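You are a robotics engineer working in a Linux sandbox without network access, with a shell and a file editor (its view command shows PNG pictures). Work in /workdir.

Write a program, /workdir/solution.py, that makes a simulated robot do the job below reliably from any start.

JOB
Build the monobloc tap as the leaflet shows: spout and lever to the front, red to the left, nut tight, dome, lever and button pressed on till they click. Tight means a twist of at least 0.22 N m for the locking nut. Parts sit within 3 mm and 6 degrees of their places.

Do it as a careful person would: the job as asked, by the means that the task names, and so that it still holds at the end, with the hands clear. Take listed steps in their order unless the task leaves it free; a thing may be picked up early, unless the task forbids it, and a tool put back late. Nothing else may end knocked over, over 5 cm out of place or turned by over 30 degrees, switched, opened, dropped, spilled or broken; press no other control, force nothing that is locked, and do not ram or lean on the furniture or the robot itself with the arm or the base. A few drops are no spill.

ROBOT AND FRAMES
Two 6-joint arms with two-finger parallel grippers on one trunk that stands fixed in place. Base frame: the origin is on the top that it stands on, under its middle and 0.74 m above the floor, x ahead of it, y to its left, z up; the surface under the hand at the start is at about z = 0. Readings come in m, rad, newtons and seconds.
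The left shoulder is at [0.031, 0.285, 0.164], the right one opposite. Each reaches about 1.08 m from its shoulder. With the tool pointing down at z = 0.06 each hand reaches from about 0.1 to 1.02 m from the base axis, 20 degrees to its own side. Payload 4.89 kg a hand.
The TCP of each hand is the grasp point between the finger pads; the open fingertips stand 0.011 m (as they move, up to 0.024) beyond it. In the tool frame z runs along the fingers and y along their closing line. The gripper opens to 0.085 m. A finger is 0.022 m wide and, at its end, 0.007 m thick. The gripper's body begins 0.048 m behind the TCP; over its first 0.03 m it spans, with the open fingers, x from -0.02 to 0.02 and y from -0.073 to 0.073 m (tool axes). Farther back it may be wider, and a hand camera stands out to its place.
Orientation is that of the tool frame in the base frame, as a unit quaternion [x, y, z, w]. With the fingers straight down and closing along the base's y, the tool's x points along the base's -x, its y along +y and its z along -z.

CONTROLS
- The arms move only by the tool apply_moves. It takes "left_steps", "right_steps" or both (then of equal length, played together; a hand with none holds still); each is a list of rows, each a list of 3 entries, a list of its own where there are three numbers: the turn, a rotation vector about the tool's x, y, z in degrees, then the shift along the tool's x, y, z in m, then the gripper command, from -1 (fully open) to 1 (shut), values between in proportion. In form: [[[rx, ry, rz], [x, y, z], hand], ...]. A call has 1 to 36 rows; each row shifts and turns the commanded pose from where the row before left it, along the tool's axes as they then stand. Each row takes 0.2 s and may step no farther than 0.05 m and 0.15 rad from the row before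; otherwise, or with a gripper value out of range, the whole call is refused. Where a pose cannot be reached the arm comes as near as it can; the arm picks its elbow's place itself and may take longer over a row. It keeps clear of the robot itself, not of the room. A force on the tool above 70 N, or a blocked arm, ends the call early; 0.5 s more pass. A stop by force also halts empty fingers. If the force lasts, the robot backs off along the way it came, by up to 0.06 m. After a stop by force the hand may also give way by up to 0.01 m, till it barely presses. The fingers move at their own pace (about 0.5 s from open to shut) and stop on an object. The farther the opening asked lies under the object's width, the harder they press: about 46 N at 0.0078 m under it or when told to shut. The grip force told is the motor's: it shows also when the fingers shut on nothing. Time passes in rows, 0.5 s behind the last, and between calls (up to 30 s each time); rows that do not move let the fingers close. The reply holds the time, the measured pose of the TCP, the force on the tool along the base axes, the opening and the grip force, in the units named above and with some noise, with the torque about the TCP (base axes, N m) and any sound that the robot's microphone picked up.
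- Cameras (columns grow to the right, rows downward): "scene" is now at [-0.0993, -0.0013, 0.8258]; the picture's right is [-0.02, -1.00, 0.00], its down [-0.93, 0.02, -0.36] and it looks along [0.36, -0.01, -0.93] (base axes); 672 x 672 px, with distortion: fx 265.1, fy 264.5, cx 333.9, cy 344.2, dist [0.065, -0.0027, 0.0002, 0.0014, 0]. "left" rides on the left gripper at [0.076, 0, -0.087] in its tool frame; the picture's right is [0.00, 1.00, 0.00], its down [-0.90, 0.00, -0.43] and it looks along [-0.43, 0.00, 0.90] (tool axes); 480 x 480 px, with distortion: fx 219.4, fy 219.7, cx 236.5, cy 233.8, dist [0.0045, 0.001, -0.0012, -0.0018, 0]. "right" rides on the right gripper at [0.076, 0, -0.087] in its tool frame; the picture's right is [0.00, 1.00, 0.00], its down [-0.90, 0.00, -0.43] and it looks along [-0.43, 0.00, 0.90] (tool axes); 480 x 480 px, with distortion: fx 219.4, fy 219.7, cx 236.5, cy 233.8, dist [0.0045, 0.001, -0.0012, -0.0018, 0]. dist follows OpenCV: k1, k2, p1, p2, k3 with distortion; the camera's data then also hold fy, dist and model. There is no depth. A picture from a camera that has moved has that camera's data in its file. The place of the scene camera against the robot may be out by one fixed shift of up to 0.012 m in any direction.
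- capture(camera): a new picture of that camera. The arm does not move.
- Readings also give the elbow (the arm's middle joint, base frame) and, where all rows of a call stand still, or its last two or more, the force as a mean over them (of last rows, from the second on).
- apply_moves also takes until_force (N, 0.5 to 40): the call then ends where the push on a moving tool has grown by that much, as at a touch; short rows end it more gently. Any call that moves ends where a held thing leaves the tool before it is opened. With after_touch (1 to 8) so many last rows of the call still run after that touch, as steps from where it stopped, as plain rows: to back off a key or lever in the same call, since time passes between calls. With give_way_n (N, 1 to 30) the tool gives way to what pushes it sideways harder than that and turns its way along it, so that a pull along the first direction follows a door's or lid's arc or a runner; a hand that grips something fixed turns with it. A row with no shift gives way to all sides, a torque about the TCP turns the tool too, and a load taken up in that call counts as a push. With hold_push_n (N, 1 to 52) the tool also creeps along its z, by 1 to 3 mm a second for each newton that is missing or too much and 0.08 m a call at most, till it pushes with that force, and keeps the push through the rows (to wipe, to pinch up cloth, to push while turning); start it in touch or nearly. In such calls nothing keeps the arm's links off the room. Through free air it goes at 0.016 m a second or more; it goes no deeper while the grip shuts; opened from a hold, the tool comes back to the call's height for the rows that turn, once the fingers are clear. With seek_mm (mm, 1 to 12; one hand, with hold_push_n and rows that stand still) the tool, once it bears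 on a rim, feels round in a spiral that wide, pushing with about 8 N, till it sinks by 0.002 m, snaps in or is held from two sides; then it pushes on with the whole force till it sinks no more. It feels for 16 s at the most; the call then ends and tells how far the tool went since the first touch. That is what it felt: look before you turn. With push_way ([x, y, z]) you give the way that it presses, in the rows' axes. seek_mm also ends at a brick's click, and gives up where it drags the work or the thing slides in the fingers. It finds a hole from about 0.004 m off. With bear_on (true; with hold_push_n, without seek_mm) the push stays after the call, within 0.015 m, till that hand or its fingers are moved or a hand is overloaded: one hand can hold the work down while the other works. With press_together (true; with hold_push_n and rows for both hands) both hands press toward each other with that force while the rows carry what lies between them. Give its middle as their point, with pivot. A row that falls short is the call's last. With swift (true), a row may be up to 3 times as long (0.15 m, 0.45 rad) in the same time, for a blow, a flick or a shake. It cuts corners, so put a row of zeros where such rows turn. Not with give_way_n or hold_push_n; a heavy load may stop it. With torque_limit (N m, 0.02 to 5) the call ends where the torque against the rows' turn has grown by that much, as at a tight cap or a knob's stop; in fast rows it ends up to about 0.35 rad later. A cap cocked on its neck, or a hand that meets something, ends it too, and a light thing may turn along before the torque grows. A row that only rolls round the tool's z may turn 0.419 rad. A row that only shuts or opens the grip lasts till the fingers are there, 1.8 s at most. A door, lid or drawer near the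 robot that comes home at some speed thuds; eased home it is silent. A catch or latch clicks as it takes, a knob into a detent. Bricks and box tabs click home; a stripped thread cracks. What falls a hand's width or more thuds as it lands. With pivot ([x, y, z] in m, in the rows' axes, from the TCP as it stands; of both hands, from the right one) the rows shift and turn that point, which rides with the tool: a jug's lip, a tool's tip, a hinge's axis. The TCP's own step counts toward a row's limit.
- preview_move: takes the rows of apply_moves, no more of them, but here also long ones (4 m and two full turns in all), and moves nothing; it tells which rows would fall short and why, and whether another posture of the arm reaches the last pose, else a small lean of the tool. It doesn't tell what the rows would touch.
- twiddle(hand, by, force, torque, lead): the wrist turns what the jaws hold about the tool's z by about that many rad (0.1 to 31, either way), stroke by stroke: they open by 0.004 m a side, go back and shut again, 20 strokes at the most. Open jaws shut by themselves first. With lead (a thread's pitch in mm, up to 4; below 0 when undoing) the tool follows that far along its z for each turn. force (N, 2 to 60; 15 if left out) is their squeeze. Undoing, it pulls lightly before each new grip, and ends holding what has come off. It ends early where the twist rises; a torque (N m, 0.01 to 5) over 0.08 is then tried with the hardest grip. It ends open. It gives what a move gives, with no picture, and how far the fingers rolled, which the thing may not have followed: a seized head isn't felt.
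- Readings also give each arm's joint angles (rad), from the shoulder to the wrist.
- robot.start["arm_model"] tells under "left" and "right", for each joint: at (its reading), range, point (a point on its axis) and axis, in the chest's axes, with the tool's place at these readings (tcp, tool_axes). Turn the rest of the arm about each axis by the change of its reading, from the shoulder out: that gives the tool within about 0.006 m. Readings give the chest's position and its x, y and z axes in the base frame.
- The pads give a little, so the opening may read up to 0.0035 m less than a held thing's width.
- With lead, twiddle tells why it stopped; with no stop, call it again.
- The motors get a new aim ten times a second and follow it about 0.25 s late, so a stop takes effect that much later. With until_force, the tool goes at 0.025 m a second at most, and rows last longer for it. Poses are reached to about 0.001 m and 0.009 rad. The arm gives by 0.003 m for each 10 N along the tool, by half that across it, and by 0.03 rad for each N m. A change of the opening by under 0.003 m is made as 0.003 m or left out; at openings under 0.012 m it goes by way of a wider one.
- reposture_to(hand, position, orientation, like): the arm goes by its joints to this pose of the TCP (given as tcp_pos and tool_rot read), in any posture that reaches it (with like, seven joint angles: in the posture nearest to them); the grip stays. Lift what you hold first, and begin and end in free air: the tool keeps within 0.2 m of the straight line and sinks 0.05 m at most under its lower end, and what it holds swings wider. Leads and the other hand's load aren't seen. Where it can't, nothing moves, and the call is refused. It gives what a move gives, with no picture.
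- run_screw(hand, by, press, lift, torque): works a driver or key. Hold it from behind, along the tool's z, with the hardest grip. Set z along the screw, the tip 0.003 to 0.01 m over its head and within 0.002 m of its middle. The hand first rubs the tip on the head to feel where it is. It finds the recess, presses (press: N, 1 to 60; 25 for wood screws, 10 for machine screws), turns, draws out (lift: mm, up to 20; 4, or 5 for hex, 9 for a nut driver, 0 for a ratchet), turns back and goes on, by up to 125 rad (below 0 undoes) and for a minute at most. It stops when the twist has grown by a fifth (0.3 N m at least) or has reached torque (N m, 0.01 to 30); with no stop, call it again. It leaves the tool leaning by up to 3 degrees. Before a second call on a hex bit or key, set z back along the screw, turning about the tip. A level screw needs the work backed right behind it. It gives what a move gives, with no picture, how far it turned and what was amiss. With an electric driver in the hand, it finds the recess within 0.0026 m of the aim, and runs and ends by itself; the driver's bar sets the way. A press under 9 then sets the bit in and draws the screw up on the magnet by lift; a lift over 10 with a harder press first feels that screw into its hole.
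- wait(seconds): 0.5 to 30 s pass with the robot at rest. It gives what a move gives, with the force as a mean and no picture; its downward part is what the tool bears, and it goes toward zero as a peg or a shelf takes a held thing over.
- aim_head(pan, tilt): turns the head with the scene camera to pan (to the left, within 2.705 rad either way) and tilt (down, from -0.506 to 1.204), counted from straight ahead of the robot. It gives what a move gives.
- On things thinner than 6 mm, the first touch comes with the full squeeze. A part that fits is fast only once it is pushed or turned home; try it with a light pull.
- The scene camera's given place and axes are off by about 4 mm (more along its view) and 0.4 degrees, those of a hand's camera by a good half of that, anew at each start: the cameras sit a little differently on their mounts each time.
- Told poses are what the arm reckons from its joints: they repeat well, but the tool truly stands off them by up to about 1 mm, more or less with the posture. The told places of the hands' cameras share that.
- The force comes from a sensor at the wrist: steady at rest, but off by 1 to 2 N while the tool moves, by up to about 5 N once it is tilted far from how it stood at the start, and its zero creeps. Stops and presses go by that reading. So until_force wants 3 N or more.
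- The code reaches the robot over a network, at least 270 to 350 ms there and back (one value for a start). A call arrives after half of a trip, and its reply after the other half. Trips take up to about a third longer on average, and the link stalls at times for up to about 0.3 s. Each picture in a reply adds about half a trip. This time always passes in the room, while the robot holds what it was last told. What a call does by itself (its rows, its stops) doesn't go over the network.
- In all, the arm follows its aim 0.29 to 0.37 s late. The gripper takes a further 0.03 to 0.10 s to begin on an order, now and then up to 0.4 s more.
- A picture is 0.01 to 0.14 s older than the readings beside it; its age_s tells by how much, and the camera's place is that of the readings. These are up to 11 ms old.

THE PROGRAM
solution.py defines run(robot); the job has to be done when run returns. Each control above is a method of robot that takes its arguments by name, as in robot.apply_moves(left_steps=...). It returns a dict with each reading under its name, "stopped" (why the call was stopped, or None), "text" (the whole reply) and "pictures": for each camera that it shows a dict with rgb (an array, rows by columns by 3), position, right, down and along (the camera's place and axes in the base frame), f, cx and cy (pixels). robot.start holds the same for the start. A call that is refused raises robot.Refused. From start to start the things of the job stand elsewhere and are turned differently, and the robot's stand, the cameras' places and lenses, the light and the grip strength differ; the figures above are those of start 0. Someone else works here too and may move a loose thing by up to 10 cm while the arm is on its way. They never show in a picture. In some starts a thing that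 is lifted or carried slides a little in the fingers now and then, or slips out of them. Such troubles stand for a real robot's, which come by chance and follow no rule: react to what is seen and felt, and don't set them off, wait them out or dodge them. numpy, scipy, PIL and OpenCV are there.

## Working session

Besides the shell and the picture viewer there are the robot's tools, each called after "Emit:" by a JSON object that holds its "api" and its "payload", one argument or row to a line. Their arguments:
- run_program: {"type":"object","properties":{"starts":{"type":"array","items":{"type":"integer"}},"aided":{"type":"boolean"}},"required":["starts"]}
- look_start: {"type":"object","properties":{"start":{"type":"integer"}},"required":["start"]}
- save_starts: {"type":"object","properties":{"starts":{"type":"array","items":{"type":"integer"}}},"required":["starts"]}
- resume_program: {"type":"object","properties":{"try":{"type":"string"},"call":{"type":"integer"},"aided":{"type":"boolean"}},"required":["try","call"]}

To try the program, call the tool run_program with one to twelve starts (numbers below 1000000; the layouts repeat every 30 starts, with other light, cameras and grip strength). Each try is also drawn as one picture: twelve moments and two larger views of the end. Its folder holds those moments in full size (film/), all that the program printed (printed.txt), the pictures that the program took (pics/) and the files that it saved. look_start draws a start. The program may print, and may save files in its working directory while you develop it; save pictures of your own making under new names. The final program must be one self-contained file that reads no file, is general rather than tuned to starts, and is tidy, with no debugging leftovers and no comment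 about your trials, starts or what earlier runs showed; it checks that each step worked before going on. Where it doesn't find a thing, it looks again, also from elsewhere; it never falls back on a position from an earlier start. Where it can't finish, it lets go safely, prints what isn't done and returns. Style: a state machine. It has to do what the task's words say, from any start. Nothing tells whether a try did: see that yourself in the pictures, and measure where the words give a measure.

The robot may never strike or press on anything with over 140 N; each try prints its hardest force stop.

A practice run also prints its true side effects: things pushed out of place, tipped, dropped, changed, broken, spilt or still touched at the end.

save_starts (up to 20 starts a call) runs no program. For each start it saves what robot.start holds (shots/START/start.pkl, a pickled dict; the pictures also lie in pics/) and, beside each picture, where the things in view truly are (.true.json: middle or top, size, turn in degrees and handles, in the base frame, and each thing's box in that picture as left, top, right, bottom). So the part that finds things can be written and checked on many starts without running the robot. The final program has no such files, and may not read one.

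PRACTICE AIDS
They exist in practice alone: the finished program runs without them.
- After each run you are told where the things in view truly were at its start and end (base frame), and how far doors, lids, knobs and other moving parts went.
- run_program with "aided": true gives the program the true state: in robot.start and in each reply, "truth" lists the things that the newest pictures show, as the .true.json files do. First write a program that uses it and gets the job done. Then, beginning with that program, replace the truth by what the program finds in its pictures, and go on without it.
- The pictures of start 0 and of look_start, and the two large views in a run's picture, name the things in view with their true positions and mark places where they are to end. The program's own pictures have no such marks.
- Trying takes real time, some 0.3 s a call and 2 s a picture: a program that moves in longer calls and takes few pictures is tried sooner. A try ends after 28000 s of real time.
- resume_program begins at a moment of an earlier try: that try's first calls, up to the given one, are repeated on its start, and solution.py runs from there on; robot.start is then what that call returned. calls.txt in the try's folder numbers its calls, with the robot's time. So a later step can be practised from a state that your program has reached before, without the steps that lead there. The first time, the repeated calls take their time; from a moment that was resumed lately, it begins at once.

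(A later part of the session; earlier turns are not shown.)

```bash
cd /workdir && cat src/60_job.py
```

```text
# ---------------------------------------------------------------- the job

SURVEY_SPOTS = ((0.47, 0.24), (0.26, 0.19))
BLOCK_LEEWAY = np.array([10 * MM, 10 * MM, 0, 0, 0, 5 * DEG])
MOUNT_LEEWAY = np.array([2 * MM] * 3 + [0.25 * DEG] * 3)
TROUBLES_A_PART = 8
STEPS_A_PART = 70
NUT_TORQUE = 0.32


class Job:
    """A state machine: each state is a method that does one step and returns the state to go on with."""

    def __init__(self, robot):
        self.robot, self.bench = robot, Bench()
        left, right = self.hands = [Hand(robot, name, self.bench) for name in ('left', 'right')]
        left.other, right.other = right, left
        self.hand = left
        self.todo = list(PARTS)
        self.plan = self.placed = None
        self.last_seen = np.array([0.3, 0.0, 0.0])
        self.fallen = False
        self.troubles = self.steps = 0
        self.survey_views = []

    def run(self):
        state = self.survey
        while state and self.troubles < TROUBLES_A_PART and self.steps < STEPS_A_PART:
            self.steps += 1
            try:
                state = state()
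            except (Trouble, self.robot.Refused) as trouble:
                print(f'{self.part.name if self.todo else "last check"}: {trouble}')
                self.troubles += 1
                if isinstance(trouble, Slip):
                    self.last_seen, self.fallen = self.hand.pose[:3, 3], True
                state = self.recover
        if state:
            self.give_up()

    # ---- helpers

    @property
    def part(self):
        return self.todo[0]

    @property
    def target(self):
        """Where the part at hand is believed to lie, or None."""
        return min((thing for thing in self.bench.loose if thing.shape is self.part.shape),
                   key=lambda thing: np.linalg.norm(thing.middle - self.last_seen), default=None)

    @property
    def height(self):
        """The height of the held part's origin."""
        return (self.hand.pose @ self.hand.load.pose)[2, 3]

    def tool_at(self, height):
        """The tool pose that holds the part on the tap's axis at a height."""
        return moved(self.hand.tap, UP * height) @ turn(UP, self.plan.spin) @ inverse(self.hand.load.pose)

    def tap_top(self):
        return max([BODY_TOP] + [thing.skin[:, 2].max() for thing in self.bench.built if thing.shape is not SPOUT])

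    def use(self, hand):
        """Makes a hand the working one, with the other out of its way."""
        if hand is not self.hand:
            self.hand.park()
            self.hand = hand
        return hand

    def scan(self, views):
        self.bench.scan(views, self.todo, self.part if self.fallen else None)

    def look_at(self, place, range_, unlike=None):
        """A picture of a place by the hand that suits it best, or None."""
        for hand in sorted(self.hands, key=lambda hand: -hand.side * place[1] - 0.15 * (hand is self.hand)):
            pose = look_pose(hand, place, range_, unlike)
            if pose is not None:
                self.use(hand).opening = FULL_OPENING
                hand.go(pose)
                return hand.look()
        return None

    def look_at_spout(self):
        """Looks which way the fitted spout points, and returns its yaw on the tap."""
        spout = self.bench.spout
        view = self.look_at(spout.middle + 0.04 * UP, 0.24)
        if view is None:
            raise Trouble("the spout can't be seen")
        seat = moved(self.hand.tap, UP * spout.pose[2, 3])
        others = self.bench.besides(spout)
        seen = likeliest(SPOUT, seat @ turn(UP, np.arange(-100, 101, 2) * DEG), [view], others)
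        seen = refit(seen, [view], others)
        self.note('spout', view, seen)
        if seen.merit < FOUND:
            raise Trouble("the spout doesn't show on the tap")
        yaw = heading(inverse(seat) @ seen.pose)
        spout.pose = seat @ turn(UP, yaw)
        return yaw

    def swivel(self, start, goal):
        """Takes the fitted spout by its pipe and turns it from one yaw to another."""
        spout, grasps = self.bench.spout, SWIVEL_HOLD.grasps()[0]
        yaws, ways = np.linspace(start, goal, int(abs(goal - start) / (3 * DEG)) + 2), []
        for hand, grasp in itertools.product(self.hands, grasps):
            path = moved(hand.tap, UP * spout.pose[2, 3]) @ turn(UP, yaws) @ grasp
            posture = Posture(hand.side, path)
            clear = hand.bench_gaps(posture, SWIVEL_HOLD.opening, things=self.bench.besides(spout))
            if hand.body_gaps(posture, SWIVEL_HOLD.opening).min() > 0 and clear.min() > 5 * MM and np.ptp(posture.roll) < np.pi:
                ways.append((taking_costs(hand, SWIVEL_HOLD, spout, path[:1], self.bench.besides(spout))[0] - 0.5 * (hand is self.hand), hand, path))
        cost, hand, path = min(ways, key=lambda way: way[0], default=(np.inf, None, None))
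        if cost == np.inf:
            raise Trouble('no hand can swivel the spout')
        self.use(hand).opening = SWIVEL_HOLD.opening
        hand.go(moved(path[0], UP * 0.05))
        hand.settle(moved(path[0], UP * 0.05), MM)
        if hand.feel(-UP * 0.05, 7):
            raise Trouble('the fingers met something beside the spout')
        hand.grip((SWIVEL_HOLD.width - 4) * MM)
        hand.follow(hand.aim @ inverse(path[0]) @ path[1:], until_force=25)
        hand.grip(SWIVEL_HOLD.opening)
        spout.pose = spout.pose @ turn(UP, goal - start)
        hand.slide(UP * 0.08)

    def let_go(self):
        self.hand.load = None
        self.hand.grip(self.plan.hold.opening)

    def inspect_load(self):
        """Looks how the part sits in the fingers; True if it has slid."""
        hand = self.hand
        view, tool = hand.look(), hand.pose
        held = Thing(hand.load.shape, tool @ hand.load.pose)

        def change(thing):
            return thing.middle - held.middle, np.linalg.norm(rotation_between(held.pose, thing.pose))

        def worth(thing):
            offset, angle = change(thing)
            return thing.merit - 2 * np.linalg.norm(offset) - 0.08 * angle

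        near = fit(held, [view], IN_FINGERS, reach=3, axes=tool[:3, :3])
        pads = tool @ shift(z=tip_reach(hand.width) - self.plan.hold.depth * MM)
        seen = max([replace(near, merit=score(near, [view])), *search_in_hand(held, view, pads)], key=worth)
        offset, angle = change(seen)
        across = np.linalg.norm(np.cross(offset, unit(held.middle - view.eye)))
        slid = seen.merit > FOUND and (across > 1.6 * MM or np.linalg.norm(offset) > 4 * MM or angle > 3.5 * DEG)
        self.note('inspect', view, held, seen, slid)
        if slid:
            hand.load = Thing(held.shape, inverse(tool) @ seen.pose)
        return slid

    def note(self, *a):
        pass

    # ---- states: getting to know the bench

    def survey(self):
        """Looks over the bench with both hands and finds the things that stand on it."""
        for hand in self.hands:
            hand.park()
        self.survey_views = []
        for hand in self.hands:
            self.use(hand)
            for x, y in SURVEY_SPOTS:
                hand.go(moved(HAND_DOWN, [x + 0.015 * self.troubles, hand.side * (y - 0.04 * self.troubles), 0.31]))
                self.survey_views.append((hand, hand.look()))
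        if self.bench.find_fixtures([view for _, view in self.survey_views]) is None:
            raise Trouble("the tap's body doesn't show")
        return self.calibrate

    def calibrate(self):
        """Views the tap's body from three sides with each hand, to fix its place and the camera's seat on that hand."""
        for hand in self.hands[::-1]:
            self.use(hand)
            block, views = self.bench.fixtures[0], []
            for yaw in hand.easy_yaw + np.array([-80, 80, 0]) * hand.side * DEG:
                hand.go(moved(turn(UP, yaw) @ HAND_DOWN, block.pose[:3, 3] + 0.2 * UP))
                views.append(hand.look())
            for reach in (8, 4, 2):
                block = fit(block, views, BLOCK_LEEWAY, reach=reach, mount_leeway=MOUNT_LEEWAY)
            self.note('calibrated', block, edge_score(block, views))
            if edge_score(block, views) < 0.45:
                raise Trouble("the tap's body isn't seen clearly")
            hand.mount, hand.tap = inverse(views[0].told) @ views[0].pose, block.pose
            self.bench.fixtures[0] = block
        for hand, view in self.survey_views:
            view.pose = view.told @ hand.mount
        self.scan([view for _, view in self.survey_views])
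        self.troubles = 0
        return self.approach

    def locate(self):
        """Looks for the part, beginning where it was last seen, and makes sure of it from two sides."""
        spots = np.column_stack(combinations((0.14, 0.32, 0.5), (-0.48, -0.24, 0, 0.24, 0.48), [0.0]))
        spots = sorted(spots, key=lambda spot: np.linalg.norm(spot - self.last_seen))
        for spot in (self.last_seen * [1, 1, 0], *spots):
            view = self.look_at(spot, 0.32 + 0.01 * self.troubles)
            if view:
                self.scan([view])
            if self.target:
                place = self.target.middle
                first = self.look_at(place, 0.25) or view
                second = first and self.look_at(place, 0.25, unit(place - first.eye))
                self.scan([view for view in (first, second) if view])
                if self.target and self.target.merit > SURE:
                    self.fallen = False
                    return self.approach
                self.bench.loose = [thing for thing in self.bench.loose if thing is not self.target]
        self.fallen = True
        raise Trouble("it doesn't show anywhere")

    # ---- states: handling a part

    def approach(self):
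        """Brings a hand over the part and looks whether it still lies there."""
        if not self.target:
            return self.locate
        self.last_seen = self.target.middle
        if self.bench.spout and room_beside(self.target, self.bench.spout) < 0.03:
            return self.uncover
        plan = self.plan = choose_plan(self.hands, self.part, self.target)
        if plan is None:
            self.bench.loose.remove(self.target)
            raise Trouble('no hand can take it where it lies')
        pick = self.target.pose @ plan.grasp
        self.use(plan.hand).opening = plan.hold.opening
        self.hand.go(moved(pick, UP * LOOK_HEIGHT))
        self.scan([self.hand.look()])
        if not self.target:
            return self.locate
        now = self.target.pose @ plan.grasp
        if distance(pick, now) > 0.006 or np.linalg.norm(rotation_between(pick, now)) > 12 * DEG:
            return self.approach
        if taking_costs(self.hand, plan.hold, self.target, now[None], self.bench.besides(self.target))[0] == np.inf:
            return self.approach
        return self.take

    def uncover(self):
        """Swivels the fitted spout away from over the part."""
        start = self.look_at_spout()
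        seat = self.bench.spout.pose @ turn(UP, -start)

        def worth(yaw):
            spout = Thing(SPOUT, seat @ turn(UP, yaw))
            return (10 * min(room_beside(self.target, spout), 0.07) - 0.01 * abs(yaw)
                    + sum(min(room_beside(thing, spout), 0.04) for thing in self.bench.loose))

        self.swivel(start, max(np.arange(-75, 76, 15) * DEG, key=worth))
        return self.approach

    def take(self):
        """Comes down round the part, looks once more, grips it and lifts it."""
        hand, plan, before = self.hand, self.plan, self.target
        hand.settle(moved(before.pose @ plan.grasp, UP * LOOK_HEIGHT), 2 * MM)
        if hand.feel(-UP * (LOOK_HEIGHT - MM), 7):
            raise Trouble('the fingers met something on the way down')
        thing = refit(before, [hand.look()], self.bench.besides(before), reach=6)
        self.note('take', before, thing)
        if thing.merit < 0.6 * FOUND + 0.15 * before.merit or np.linalg.norm(thing.middle - before.middle) > 6 * MM:
            hand.slide(UP * LOOK_HEIGHT)
            self.scan([hand.look()])
            return self.approach
        pick = thing.pose @ plan.grasp
        hand.settle(pick)
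        hand.grip(max(plan.hold.width - 9, 0) * MM)
        if abs(hand.width / MM - plan.hold.width + 1) > 3:
            hand.grip(plan.hold.opening)
            raise Trouble("the fingers didn't close on it")
        off_centre = (inverse(hand.pose) @ pick)[:3, 3] * [1, 0, 1]
        hand.load, hand.load_width = Thing(thing.shape, moved(inverse(plan.grasp), off_centre)), hand.width
        self.bench.loose.remove(before)
        hand.slide(UP * 0.02, 0.01)
        return self.set_down if plan.spin is None else self.bring

    def set_down(self):
        """Sets the part down on a free spot, as upright as the hand can, to take it anew from there."""
        hand = self.hand
        for _ in range(3):
            for rest in np.arange(0, 181, 20) * DEG:
                pose = set_down_pose(hand, self.part, self.plan.hold, inverse(hand.load.pose), rest, hand.pose[:3, 3] * [1, 1, 0])
                if pose is not None and hand.route(moved(pose, UP * 0.02)) is not None:
                    break
            else:
                raise Trouble('there is no free spot for it')
            hand.go(moved(pose, UP * 0.02))
            if not self.inspect_load():
                break
        hand.feel(-UP * 0.022, 4)
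        self.last_seen, self.fallen = carry(hand.pose, hand.load.middle), rest > 0
        self.let_go()
        hand.slide(UP * LOOK_HEIGHT)
        self.scan([hand.look()])
        return self.locate if self.fallen else self.approach

    def bring(self):
        """Carries the part over the tap and lines it up with the axis, as it now sits in the fingers."""
        hand, hover = self.hand, self.tap_top() + 0.02
        for _ in range(3):
            if np.pi - tilt(self.tool_at(hover)) > 15 * DEG:
                return self.set_down
            hand.go(self.tool_at(hover))
            if not self.inspect_load():
                break
        hand.settle(self.tool_at(hover))
        hand.sounds = ''
        return self.insert

    def insert(self):
        """Lowers the part onto the tap, feeling for the way where it meets a rim, and lets it go."""
        hand, part = self.hand, self.part
        slides_on = part.snug > part.seat + 0.02
        touched = hand.feel(UP * (part.snug - (0 if slides_on else 5 * MM) - self.height), 5)
        self.note('felt', touched, self.height)
        if touched and self.height > part.snug + 2 * MM:
            hand.follow([hand.aim] * 3, hold_push_n=8, seek_mm=5, push_way=(-hand.pose[2, :3]).tolist())
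            self.note('sought', self.height)
        if self.height > part.snug + (0.03 if slides_on else 4 * MM):
            hand.slide(UP * (self.tap_top() + 0.02 - self.height))
            self.troubles += 1
            return self.bring if self.troubles % 3 else self.set_down
        if part.clicks and 'snap' not in hand.sounds:
            hand.follow([hand.aim] * 6, hold_push_n=15)
            self.note('pushed', self.height, hand.sounds)
        self.placed = Thing(part.shape, hand.pose @ hand.load.pose)
        self.let_go()
        return self.examine

    def examine(self):
        """Draws the hand back and looks whether the part has gone down the tap."""
        hand, part = self.hand, self.part
        upright = hand.tap @ turn(UP, heading(inverse(hand.tap) @ self.placed.pose))
        top = max(self.tap_top(), part.snug + min(part.shape.high[2], 0.07))
        hand.slide(UP * (top + 0.05 - hand.pose[2, 3]))
        hand.grip(FULL_OPENING)
        view, solid = hand.look(), self.bench.fixtures + self.bench.built
        heights = np.arange(part.seat, self.tap_top() + 2 * MM, 1.5 * MM)
        seen = likeliest(part.shape, moved(upright, np.outer(heights, UP)), [view], solid)
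        self.note('examine', view, seen, seen.pose[2, 3], refit(seen, [view], solid))
        self.placed = Thing(part.shape, moved(upright, UP * part.seat))
        return self.screw if part.screws else self.press if part.crown else self.next_part

    def screw(self):
        """Takes the nut by its flats and turns it down till it is tight."""
        hand, hold = self.hand, self.part.holds[0]
        grasps = moved(self.placed.pose, UP * (self.part.snug - self.part.seat)) @ hold.grasps()[0]
        pose = grasps[np.linalg.norm(rotation_between(hand.pose, grasps), axis=1).argmin()]
        hand.opening = hold.opening
        hand.settle(moved(pose, UP * 0.03), 2 * MM)
        if hand.feel(-UP * 0.03, 7):
            raise Trouble('the fingers met something on the way down')
        hand.settle(pose)
        for _ in range(3):
            reply = self.robot.twiddle(hand=hand.name, by=24, force=25, torque=NUT_TORQUE, lead=1.5)
            hand.read(reply)
            hand.aim = hand.pose
            self.note('twiddled', reply['fingers rolled'])
            if 'torque asked' in hand.stop:
                hand.grip(hold.opening)
                hand.slide(UP * 0.035)
                return self.press
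        raise Trouble("it doesn't come tight")

    def press(self):
        """Feels with the fingertips how deep the part sits, and presses it home if it is one that clicks."""
        hand, part = self.hand, self.part
        upright = hand.tap @ turn(UP, heading(inverse(hand.tap) @ hand.pose @ HAND_DOWN)) @ HAND_DOWN
        reach = part.crown + tip_reach(part.press_opening)
        hand.grip(part.press_opening)
        hand.settle(moved(upright, UP * (part.snug + 0.012 + reach)))
        touched = hand.feel(UP * (part.seat + reach - 5 * MM - hand.pose[2, 3]), 5)
        self.note('touched', touched, hand.pose[2, 3] - reach, part.seat)
        for push in (28, 40, 52):
            if part.clicks and 'snap' not in hand.sounds:
                hand.follow([hand.aim] * 8, hold_push_n=push)
                self.note('pressed', push, hand.pose[2, 3] - reach, hand.sounds)
        hand.slide(UP * 0.04)
        return self.next_part

    def next_part(self):
        self.bench.built.append(self.placed)
        self.todo.pop(0)
        self.troubles = self.steps = 0
        self.fallen = False
        return self.approach if self.todo else self.align

    def align(self):
        """Turns the spout to the front, unless it points there."""
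        yaw = self.look_at_spout()
        if abs(yaw) < 1.5 * DEG:
            return self.finish
        self.swivel(yaw, 0)
        self.troubles += 1
        return self.align

    # ---- states: ending and getting out of trouble

    def recover(self):
        """Gets the hand clear after a trouble and takes the step up again."""
        hand = self.hand
        if not all(hand.tap is not None for hand in self.hands):
            return self.survey
        hand.slide(UP * max(0.24 - hand.pose[2, 3], 0.001))
        return self.set_down if hand.load else self.locate if self.todo else self.align

    def finish(self):
        self.hand.park()
        print('The tap is built.')

    def give_up(self):
        print('Not done: ' + ', '.join(part.name for part in self.todo))


def run(robot):
    Job(robot).run()
```

```bash
cd /workdir && cat src/00_head.py src/10_shapes.py src/15_models.py src/20_arm.py
```

```text
"""Builds the monobloc tap: finds each part with the cameras, fits it on the body and checks it.

Lengths are in metres and angles in radians unless a name or a docstring says otherwise.
A pose is a 4 x 4 matrix in the robot's base frame.
"""
import copy
import itertools
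from dataclasses import dataclass, field, replace

import cv2
import numpy as np
from scipy.spatial import cKDTree
from scipy.spatial.transform import Rotation

MM = 0.001
DEG = np.pi / 180
X, Y, UP = np.eye(3)


# ---------------------------------------------------------------- geometry

def unit(v):
    return v / (np.linalg.norm(v, axis=-1, keepdims=True) + 1e-12)


def dot(a, b):
    return np.einsum('...i,...i->...', a, b)


def wrap(angle, period=2 * np.pi):
    return (angle + period / 2) % period - period / 2


def frame(rotation=np.eye(3), origin=np.zeros(3)):
    """Poses from rotations and origins, either of which may be a stack."""
    rotation, origin = np.asarray(rotation, float), np.asarray(origin, float)
    pose = np.zeros(np.broadcast_shapes(rotation.shape[:-2], origin.shape[:-1]) + (4, 4))
    pose[..., :3, :3], pose[..., :3, 3], pose[..., 3, 3] = rotation, origin, 1
    return pose


def shift(x=0.0, y=0.0, z=0.0):
    return frame(origin=[x, y, z])


def turn(axis, angle):
    return frame(Rotation.from_rotvec(np.multiply.outer(angle, axis)).as_matrix())


def moved(pose, offset):
    """The pose shifted along the base axes."""
    return frame(pose[..., :3, :3], pose[..., :3, 3] + offset)


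def carry(pose, points):
    return points @ pose[:3, :3].T + pose[:3, 3]


def inverse(pose):
    return np.linalg.inv(pose)


def rotation_between(a, b):
    """The rotation vector that takes pose a to pose b, along the axes of a."""
    return Rotation.from_matrix(np.swapaxes(a[..., :3, :3], -1, -2) @ b[..., :3, :3]).as_rotvec()


def distance(a, b):
    return np.linalg.norm(a[..., :3, 3] - b[..., :3, 3], axis=-1)


def heading(pose):
    return np.arctan2(pose[..., 1, 0], pose[..., 0, 0])


def tilt(pose):
    return np.arccos(np.clip(pose[..., 2, 2], -1, 1))


def combinations(*choices):
    """One flat array for each list of choices, together running through all their combinations."""
    return [values.ravel() for values in np.meshgrid(*choices, indexing='ij')]


def capsule_gaps(centres, radii, ends, capsule_radii):
    """For each of N postures, the gap of each of K balls to the nearest of C capsules."""
    start, span = ends[:, None, :, 0], ends[:, None, :, 1] - ends[:, None, :, 0]
    offset = centres[:, :, None] - start
    along = np.clip(dot(offset, span) / (dot(span, span) + 1e-12), 0, 1)
    return (np.linalg.norm(offset - along[..., None] * span, axis=-1) - capsule_radii).min(axis=2) - radii


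# ---------------------------------------------------------------- shapes (given in millimetres)

CHROME, WHITE, BRASS, BLUE, RED, WOOD, DARK, MAT, PLAIN = range(9)
ROUND = np.arange(48) * 2 * np.pi / 48


def loop(radius, z, corners=0, angles=ROUND):
    """A level circle, or a regular polygon around it with a flat toward +x."""
    if corners:
        radius = radius / np.cos(wrap(angles, 2 * np.pi / corners))
    return np.column_stack([radius * np.cos(angles), radius * np.sin(angles), z + 0 * angles])


def lathe(*profile):
    """Loops along a profile that runs outward at the bottom, then upward and inward."""
    return np.array([loop(*point) for point in profile])


def box(x, y, z):
    corners = np.array([[x[0], y[0]], [x[1], y[0]], [x[1], y[1]], [x[0], y[1]]], float)
    middle = 0 * corners + corners.mean(axis=0)
    return np.array([np.column_stack([outline, np.full(4, height)])
                     for outline, height in ((middle, z[0]), (corners, z[0]), (corners, z[1]), (middle, z[1]))])


def disc(radius, centre):
    return lathe((radius, 0), (0, 0))[:, ::2] + centre


def pipe(radius, path):
    """A round pipe along a path in the x-z plane, shut at its far end."""
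    path = np.array([[x, 0, z] for x, z in path], float)
    normals = np.cross(unit(np.gradient(path, axis=0)), -Y)
    cos, sin = np.cos(ROUND[::2, None]), np.sin(ROUND[::2, None])
    loops = [centre + radius * (cos * normal + sin * Y) for centre, normal in zip(path, normals)]
    return np.array(loops + [0 * loops[-1] + path[-1]])


def evenly(weights, count):
    """So many indices, each as often as its weight deserves."""
    return np.searchsorted(np.cumsum(weights), (np.arange(count) + 0.5) / count * weights.sum())


def scatter(quads, areas, count):
    """Points spread evenly over quadrilaterals, and the one that each lies on."""
    index = evenly(areas, count)
    u, v = (np.arange(count)[:, None] * [0.754878, 0.56984] % 1).T[:, :, None]
    q = quads[index]
    return (q[:, 0] * (1 - u) + q[:, 1] * u) * (1 - v) + (q[:, 3] * (1 - u) + q[:, 2] * u) * v, index


def mirrors_mat(colours, normals, rays, up):
    """Where chrome throws the look down to the bench, so that it hardly stands out from it."""
    return (colours == CHROME) & (2 * dot(normals, rays) * (normals @ up) - rays @ up < -0.15)


class Shape:
    """A thing's surface, from lofts: each a stack of loops with the colours of the bands between them."""

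    def __init__(self, *lofts, spacing=3 * MM):
        quads, colours, edges = [], [], []
        for loops, colour in lofts:
            loops = loops * MM
            after = np.roll(loops, -1, axis=1)
            index = sum(map(len, quads)) + np.arange(loops[1:, :, 0].size).reshape(len(loops) - 1, -1)
            quads.append(np.stack([loops[:-1], after[:-1], after[1:], loops[1:]], axis=2).reshape(-1, 4, 3))
            colours.append(np.broadcast_to(np.reshape(colour, (len(colour), -1)) if np.ndim(colour) else colour,
                                           index.shape).ravel())
            closed = np.allclose(loops[0], loops[-1])
            edges += [(loops[1:-1], after[1:-1], index[:-1], index[1:]),
                      (loops[:-1], loops[1:], np.roll(index, 1, axis=1), index),
                      (loops[:1], after[:1], index[-1:] if closed else index[:1], index[:1])]
        self.quads, colours = np.concatenate(quads), np.concatenate(colours)
        spans = np.cross(self.quads[:, 2] - self.quads[:, 0], self.quads[:, 3] - self.quads[:, 1]) / 2
        self.normals, areas = unit(spans / MM ** 2), np.linalg.norm(spans, axis=1)
        self.low, self.high = self.quads.min(axis=(0, 1)), self.quads.max(axis=(0, 1))
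        self.middle = (self.low + self.high) / 2
        self.radius = np.linalg.norm(self.quads - self.middle, axis=-1).max()

        start, end = (np.concatenate([edge[k].reshape(-1, 3) for edge in edges]) for k in (0, 1))
        faces = np.column_stack([np.concatenate([edge[k].ravel() for edge in edges]) for k in (2, 3)])
        pieces = np.ceil(np.linalg.norm(end - start, axis=1) / (1.3 * spacing) - 0.05).astype(int)
        edge = np.repeat(np.arange(len(pieces)), pieces)
        share = (np.arange(len(edge)) - np.repeat(np.cumsum(pieces) - pieces, pieces) + 0.5) / pieces[edge]
        self.edge_points = start[edge] + share[:, None] * (end - start)[edge]
        self.edge_steps = (end - start)[edge] / pieces[edge, None]
        a, b = faces[edge].T
        self.edge_normals, self.edge_colours = (self.normals[a], self.normals[b]), (colours[a], colours[b])
        self.edge_sharp = (dot(*self.edge_normals) < np.cos(28 * DEG)) | (colours[a] != colours[b]) | (a == b)

        inner = scatter(self.quads, areas, int(areas.sum() / spacing ** 2))[0]
        self.skin = np.vstack([inner, self.edge_points[self.edge_sharp]])
        colour_share = np.bincount(colours, areas)[colours] / areas.sum()
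        self.spots, index = scatter(self.quads, areas / np.minimum(colour_share, 0.05), 500)
        self.spot_normals, self.spot_colours = self.normals[index], colours[index]

    def hides(self, eye, points):
        """Which points this shape hides from an eye; both are given in the shape's frame."""
        facing = dot(self.normals, eye - self.quads[:, 0]) > 0
        corners, normals, rays = self.quads[facing] - eye, self.normals[facing], points - eye
        walls = np.cross(corners, np.roll(corners, -1, axis=1))
        through = (walls @ rays.T <= 1e-12).all(axis=1)
        return (through & (normals @ rays.T < dot(normals, corners[:, 0])[:, None] - 0.25 * MM)).any(axis=0)

    def outline(self, eye, up):
        """Points, directions and weights (lengths, less where chrome mirrors the mat) of the edges that an eye sees."""
        rays = unit(eye - self.edge_points)
        facing = [dot(normals, rays) > 0 for normals in self.edge_normals]
        showing = [faces & ~mirrors_mat(colours, normals, rays, up)
                   for faces, colours, normals in zip(facing, self.edge_colours, self.edge_normals)]
        rim = (facing[0] != facing[1]) | (self.edge_sharp & facing[0])
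        seen = np.flatnonzero(rim | (showing[0] != showing[1]))
        seen = seen[~self.hides(eye, self.edge_points[seen])]
        rays, steps = rays[seen], self.edge_steps[seen]
        contour = np.cross(self.edge_normals[0][seen] + self.edge_normals[1][seen], rays)
        directions = unit(np.where((rim & ~self.edge_sharp)[seen, None], contour, steps))
        lengths = np.abs(dot(steps, np.cross(rays, np.cross(directions, rays))))
        return self.edge_points[seen], directions, lengths * np.where((showing[0] | showing[1])[seen], 1, 0.3)

    def face(self, eye, up):
        """Points and colours of the surface that an eye sees, and how squarely it sees them."""
        rays = unit(eye - self.spots)
        facing = dot(self.spot_normals, rays)
        telling = (self.spot_colours != PLAIN) & ~mirrors_mat(self.spot_colours, self.spot_normals, rays, up)
        seen = np.flatnonzero((facing > 0.2) & telling)
        seen = seen[~self.hides(eye, self.spots[seen])]
        return self.spots[seen], self.spot_colours[seen], facing[seen]


def cartridge_shape():
    foot = lathe((0, 0), (17.4, 0), (17.4, 4))
    foot[..., 0] = np.minimum(foot[..., 0], 10)
    body = lathe((17.4, 4), (17.4, 33.5), (11, 33.5), (11, 47.3), (4.5, 47.3, 4), (4.5, 66, 4), (0, 66))
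    return Shape((np.vstack([foot, body]), [BLUE] * 5 + [WHITE] * 4), (disc(2.5, (0, 14.2, 33.7)), RED))


def lever_shape():
    hub = lathe((0, 12), (16, 12), (16, 0), (19.7, 0), (18.7, 25), (4.1, 25), (4.1, 30.5), (0, 30.5))
    handle = box((-90, -14), (-6.8, 6.8), (-5, 0))
    handle[..., 2] += 19.4 - 0.18 * handle[..., 0]
    return Shape((hub, CHROME), (handle, CHROME))


def spout_shape():
    bend = np.linspace(-25, 90, 9) * DEG
    path = [(-24, 24.4), (-60, 40.2), (-100, 57.7), *zip(-151.5 - 15 * np.sin(bend), 65 + 15 * np.cos(bend)), (-166.5, 51)]
    return Shape((lathe((22, 0), (25.4, 0), (25.4, 50), (22, 50), (22, 0)), CHROME), (pipe(10, path), CHROME))


# Each part stands on its origin as it does on the finished tap: the front is -x and the left is +y.
BASE_RING = Shape((lathe((21.7, 0), (28.2, 0), (27.7, 7.4), (21.7, 10), (21.7, 0)), CHROME))
BEARING_RING = Shape((lathe((21.5, 0), (25.5, 0), (25.5, 8), (21.5, 8), (21.5, 0)), WHITE))
SPOUT = spout_shape()
CARTRIDGE = cartridge_shape()
NUT = Shape((lathe((21.5, 0), (23.3, 0), (23.3, 15), (16, 15, 6), (16, 26, 6), (11.4, 26), (11.4, 13.3), (21.5, 13.3),
                   (21.5, 0)), BRASS))
DOME = Shape((lathe((24.7, 0), (26.4, 0), (26.4, 20), (23.6, 30), (21, 35), (18.9, 35), (24.7, 20), (24.7, 0)), CHROME),
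             (disc(24.7, (0, 0, 0)), DARK))
LEVER = lever_shape()
BUTTON = Shape((lathe((0, 5), (4.3, 5), (4.3, 0), (8.7, 0), (8.7, 9), (0, 9)), [np.where(ROUND < np.pi - 0.01, RED, BLUE)]),
               spacing=1.5 * MM)
BLOCK = Shape((box((-55, 55), (-75, 75), (0, 38)), [PLAIN, PLAIN, WHITE]),
              (disc(5.8, (-34, 52, 38.3)), RED), (disc(5.8, (-34, -52, 38.3)), BLUE),
              (lathe((20.9, 38), (20.9, 128.7), (18.9, 130.8), (18.8, 97), (0, 97)), BRASS))
REST = Shape((box((-113, 113), (-36, 36), (0, 8.5)), WOOD), (box((-104, -72), (-17.5, 17.5), (8.5, 60)), WOOD),
             (lathe((18.7, 8.5), (18.7, 22), (0, 22)) + (76.5, 0, 0), WOOD), spacing=5 * MM)
CARTON = Shape((box((-65, 65), (-150, 150), (0, 70)), WOOD), spacing=10 * MM)
LEAFLET = Shape((box((0, 2), (-210, 210), (0, 300)) @ turn(Y, 28 * DEG)[:3, :3].T, WHITE), spacing=10 * MM)


# ---------------------------------------------------------------- the arms as bodies

FULL_OPENING = 0.085
PAD_HALF_WIDTH = 0.011
HAND_DOWN = frame(np.diag([-1.0, 1.0, -1.0]))
SHOULDER = np.array([0.06, 0.42, 0.164])
JOINT_RANGE = np.array([[-2.9, 2.9], [-1.6, 1.9], [0.15, 2.8], [-1.1, 4.7], [0.25, 2.89], [-2.95, 2.95]])
MAST = np.array([[[[0.028, 0, 0], [-0.228, 0, 0.83]], [[0, 0, 0], [0, 0, 0.02]]]]), np.array([0.01, 0.03])
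SELF_MARGIN = 0.03


def tip_reach(opening):
    """How far the fingertips stand beyond the TCP."""
    return np.interp(opening / MM, [0, 18, 35, 50, 57, 70, 85], [24.1, 24.3, 23.3, 21.0, 19.6, 16.2, 11.0]) * MM


def hand_balls(opening):
    """Centres in the tool frame and radii of balls that cover the hand."""
    tip, half = tip_reach(opening), opening / 2
    finger = [(x, half + 0.0035, tip - back, 0.004)
              for x in (-0.007, 0, 0.007) for back in (0.004, 0.011, 0.018, 0.026, 0.034)]
    finger += [(0, half + 0.012, tip - 0.036, 0.011), (0, half + 0.017, tip - 0.052, 0.015),
               (0, half / 2 + 0.034, -0.055, 0.016), (0, 0.052, -0.082, 0.021), (0, 0.022, -0.068, 0.02)]
    balls = finger + [(x, -y, z, r) for x, y, z, r in finger]
    balls += [(0, 0, -0.068, 0.02), (0, 0, -0.11, 0.04), (0, 0, -0.145, 0.04), (0, 0, -0.18, 0.04),
              (0.08, 0, -0.102, 0.026), (0.05, 0, -0.112, 0.02), (-0.04, 0, -0.105, 0.025)]
    balls = np.array(balls)
    return balls[:, :3], balls[:, 3]


class Posture:
    """Joint angles and link capsules of one arm for a stack of tool poses."""

    RADII = np.array([0.075, 0.06, 0.06, 0.05, 0.055, 0.038, 0.04, 0.04, 0.04])

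    def __init__(self, side, poses):
        self.poses = poses = poses.reshape(-1, 4, 4)
        flip = np.array([1, side, 1])
        x, z = poses[:, :3, 0] * flip, poses[:, :3, 2] * flip
        wrist = poses[:, :3, 3] * flip - 0.242 * z
        reach = wrist - SHOULDER
        offset = 0.134 / np.hypot(reach[:, 0], reach[:, 1])
        swing = np.arctan2(-reach[:, 1], reach[:, 0]) - np.arcsin(np.minimum(offset, 1))
        out = np.column_stack([np.cos(swing), -np.sin(swing), 0 * swing])
        across = np.cross(UP, out)

        def in_plane(angle):
            return np.sin(angle)[:, None] * out + np.cos(angle)[:, None] * UP

        pitch = np.arctan2(-dot(z, out), -z[:, 2])
        link = in_plane(pitch + np.pi / 2)
        ahead, above = dot(reach - 0.1 * link, out), (reach - 0.1 * link)[:, 2]
        fold = np.arccos(np.clip((ahead ** 2 + above ** 2 - 0.425 ** 2 - 0.392 ** 2) / (2 * 0.425 * 0.392), -1, 1))
        lift = np.arctan2(ahead, above) - np.arctan2(0.392 * np.sin(fold), 0.425 + 0.392 * np.cos(fold))
        sideways = np.cross(z, link)
        self.roll = np.arctan2(dot(x, sideways), -dot(x, link))
        self.roll_axes = -link * flip, sideways * flip
        self.joints = np.column_stack([swing, lift, fold, lift + fold - pitch, np.arccos(-dot(z, across)), self.roll])
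        self.reachable = (offset < 0.9) & np.all(
            (self.joints > JOINT_RANGE[:, 0]) & (self.joints < JOINT_RANGE[:, 1]), axis=1)

        shoulder = SHOULDER + 0 * out
        elbow = shoulder + 0.425 * in_plane(lift)
        fore = elbow + 0.392 * in_plane(lift + fold)
        self.links = np.array([
            (shoulder - 0.164 * UP, shoulder - 0.12 * UP), (shoulder - 0.1 * UP, shoulder + 0.02 * UP),
            (shoulder - 0.038 * across, shoulder - 0.158 * across), (shoulder - 0.138 * across, elbow - 0.138 * across),
            (elbow - 0.027 * across, elbow - 0.147 * across), (elbow - 0.007 * across, fore - 0.007 * across),
            (fore + 0.013 * across, fore - 0.127 * across), (wrist - 0.11 * link, wrist + 0.01 * link),
            (wrist - 0.02 * z, wrist + 0.06 * z)]).transpose(2, 0, 1, 3) * flip

    def link_balls(self, first, last):
        """Balls strung along some of the links."""
        ends = self.links[:, first:last + 1]
        share = np.linspace(0, 1, 6)[:, None]
        centres = ends[:, :, None, 0] * (1 - share) + ends[:, :, None, 1] * share
        return centres.reshape(len(ends), -1, 3), np.repeat(self.RADII[first:last + 1], len(share))

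    def place(self, points):
        """Points of the tool frame, in the base frame for each posture."""
        return np.einsum('nij,kj->nki', self.poses[:, :3, :3], points) + self.poses[:, None, :3, 3]


def glide(side, start, goal, stride, arc=False):
    """Tool poses from start to goal, one for each row, with the wrist rolling evenly inside its range."""
    rolls = Posture(side, np.array([start, goal])).roll
    foot = complex(SHOULDER[0], side * SHOULDER[1])

    def at(share):
        share = share[:, None]
        origin = start[:3, 3] * (1 - share) + goal[:3, 3] * share
        if arc:
            a, b = complex(*start[:2, 3]) - foot, complex(*goal[:2, 3]) - foot
            spot = foot + a * (b / a) ** share[:, 0]
            origin[:, 0], origin[:, 1] = spot.real, spot.imag
        z = unit(start[:3, 2] * (1 - share) + goal[:3, 2] * share)
        roll = rolls[0] * (1 - share) + rolls[1] * share
        zero, quarter = Posture(side, frame(np.stack([z, z, z], axis=-1), origin)).roll_axes
        x = zero * np.cos(roll) + quarter * np.sin(roll)
        return frame(np.stack([x, np.cross(z, x), z], axis=-1), origin)

    fine = np.linspace(0, 1, 61)
    poses = at(fine)
    rows = np.maximum(distance(poses[:-1], poses[1:]) / stride,
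                      np.linalg.norm(rotation_between(poses[:-1], poses[1:]), axis=1) / 0.13)
    rows = np.concatenate([[0], np.cumsum(rows + 1e-9)])
    return at(np.interp(np.linspace(0, rows[-1], int(np.ceil(rows[-1])) + 1)[1:], rows, fine))
```

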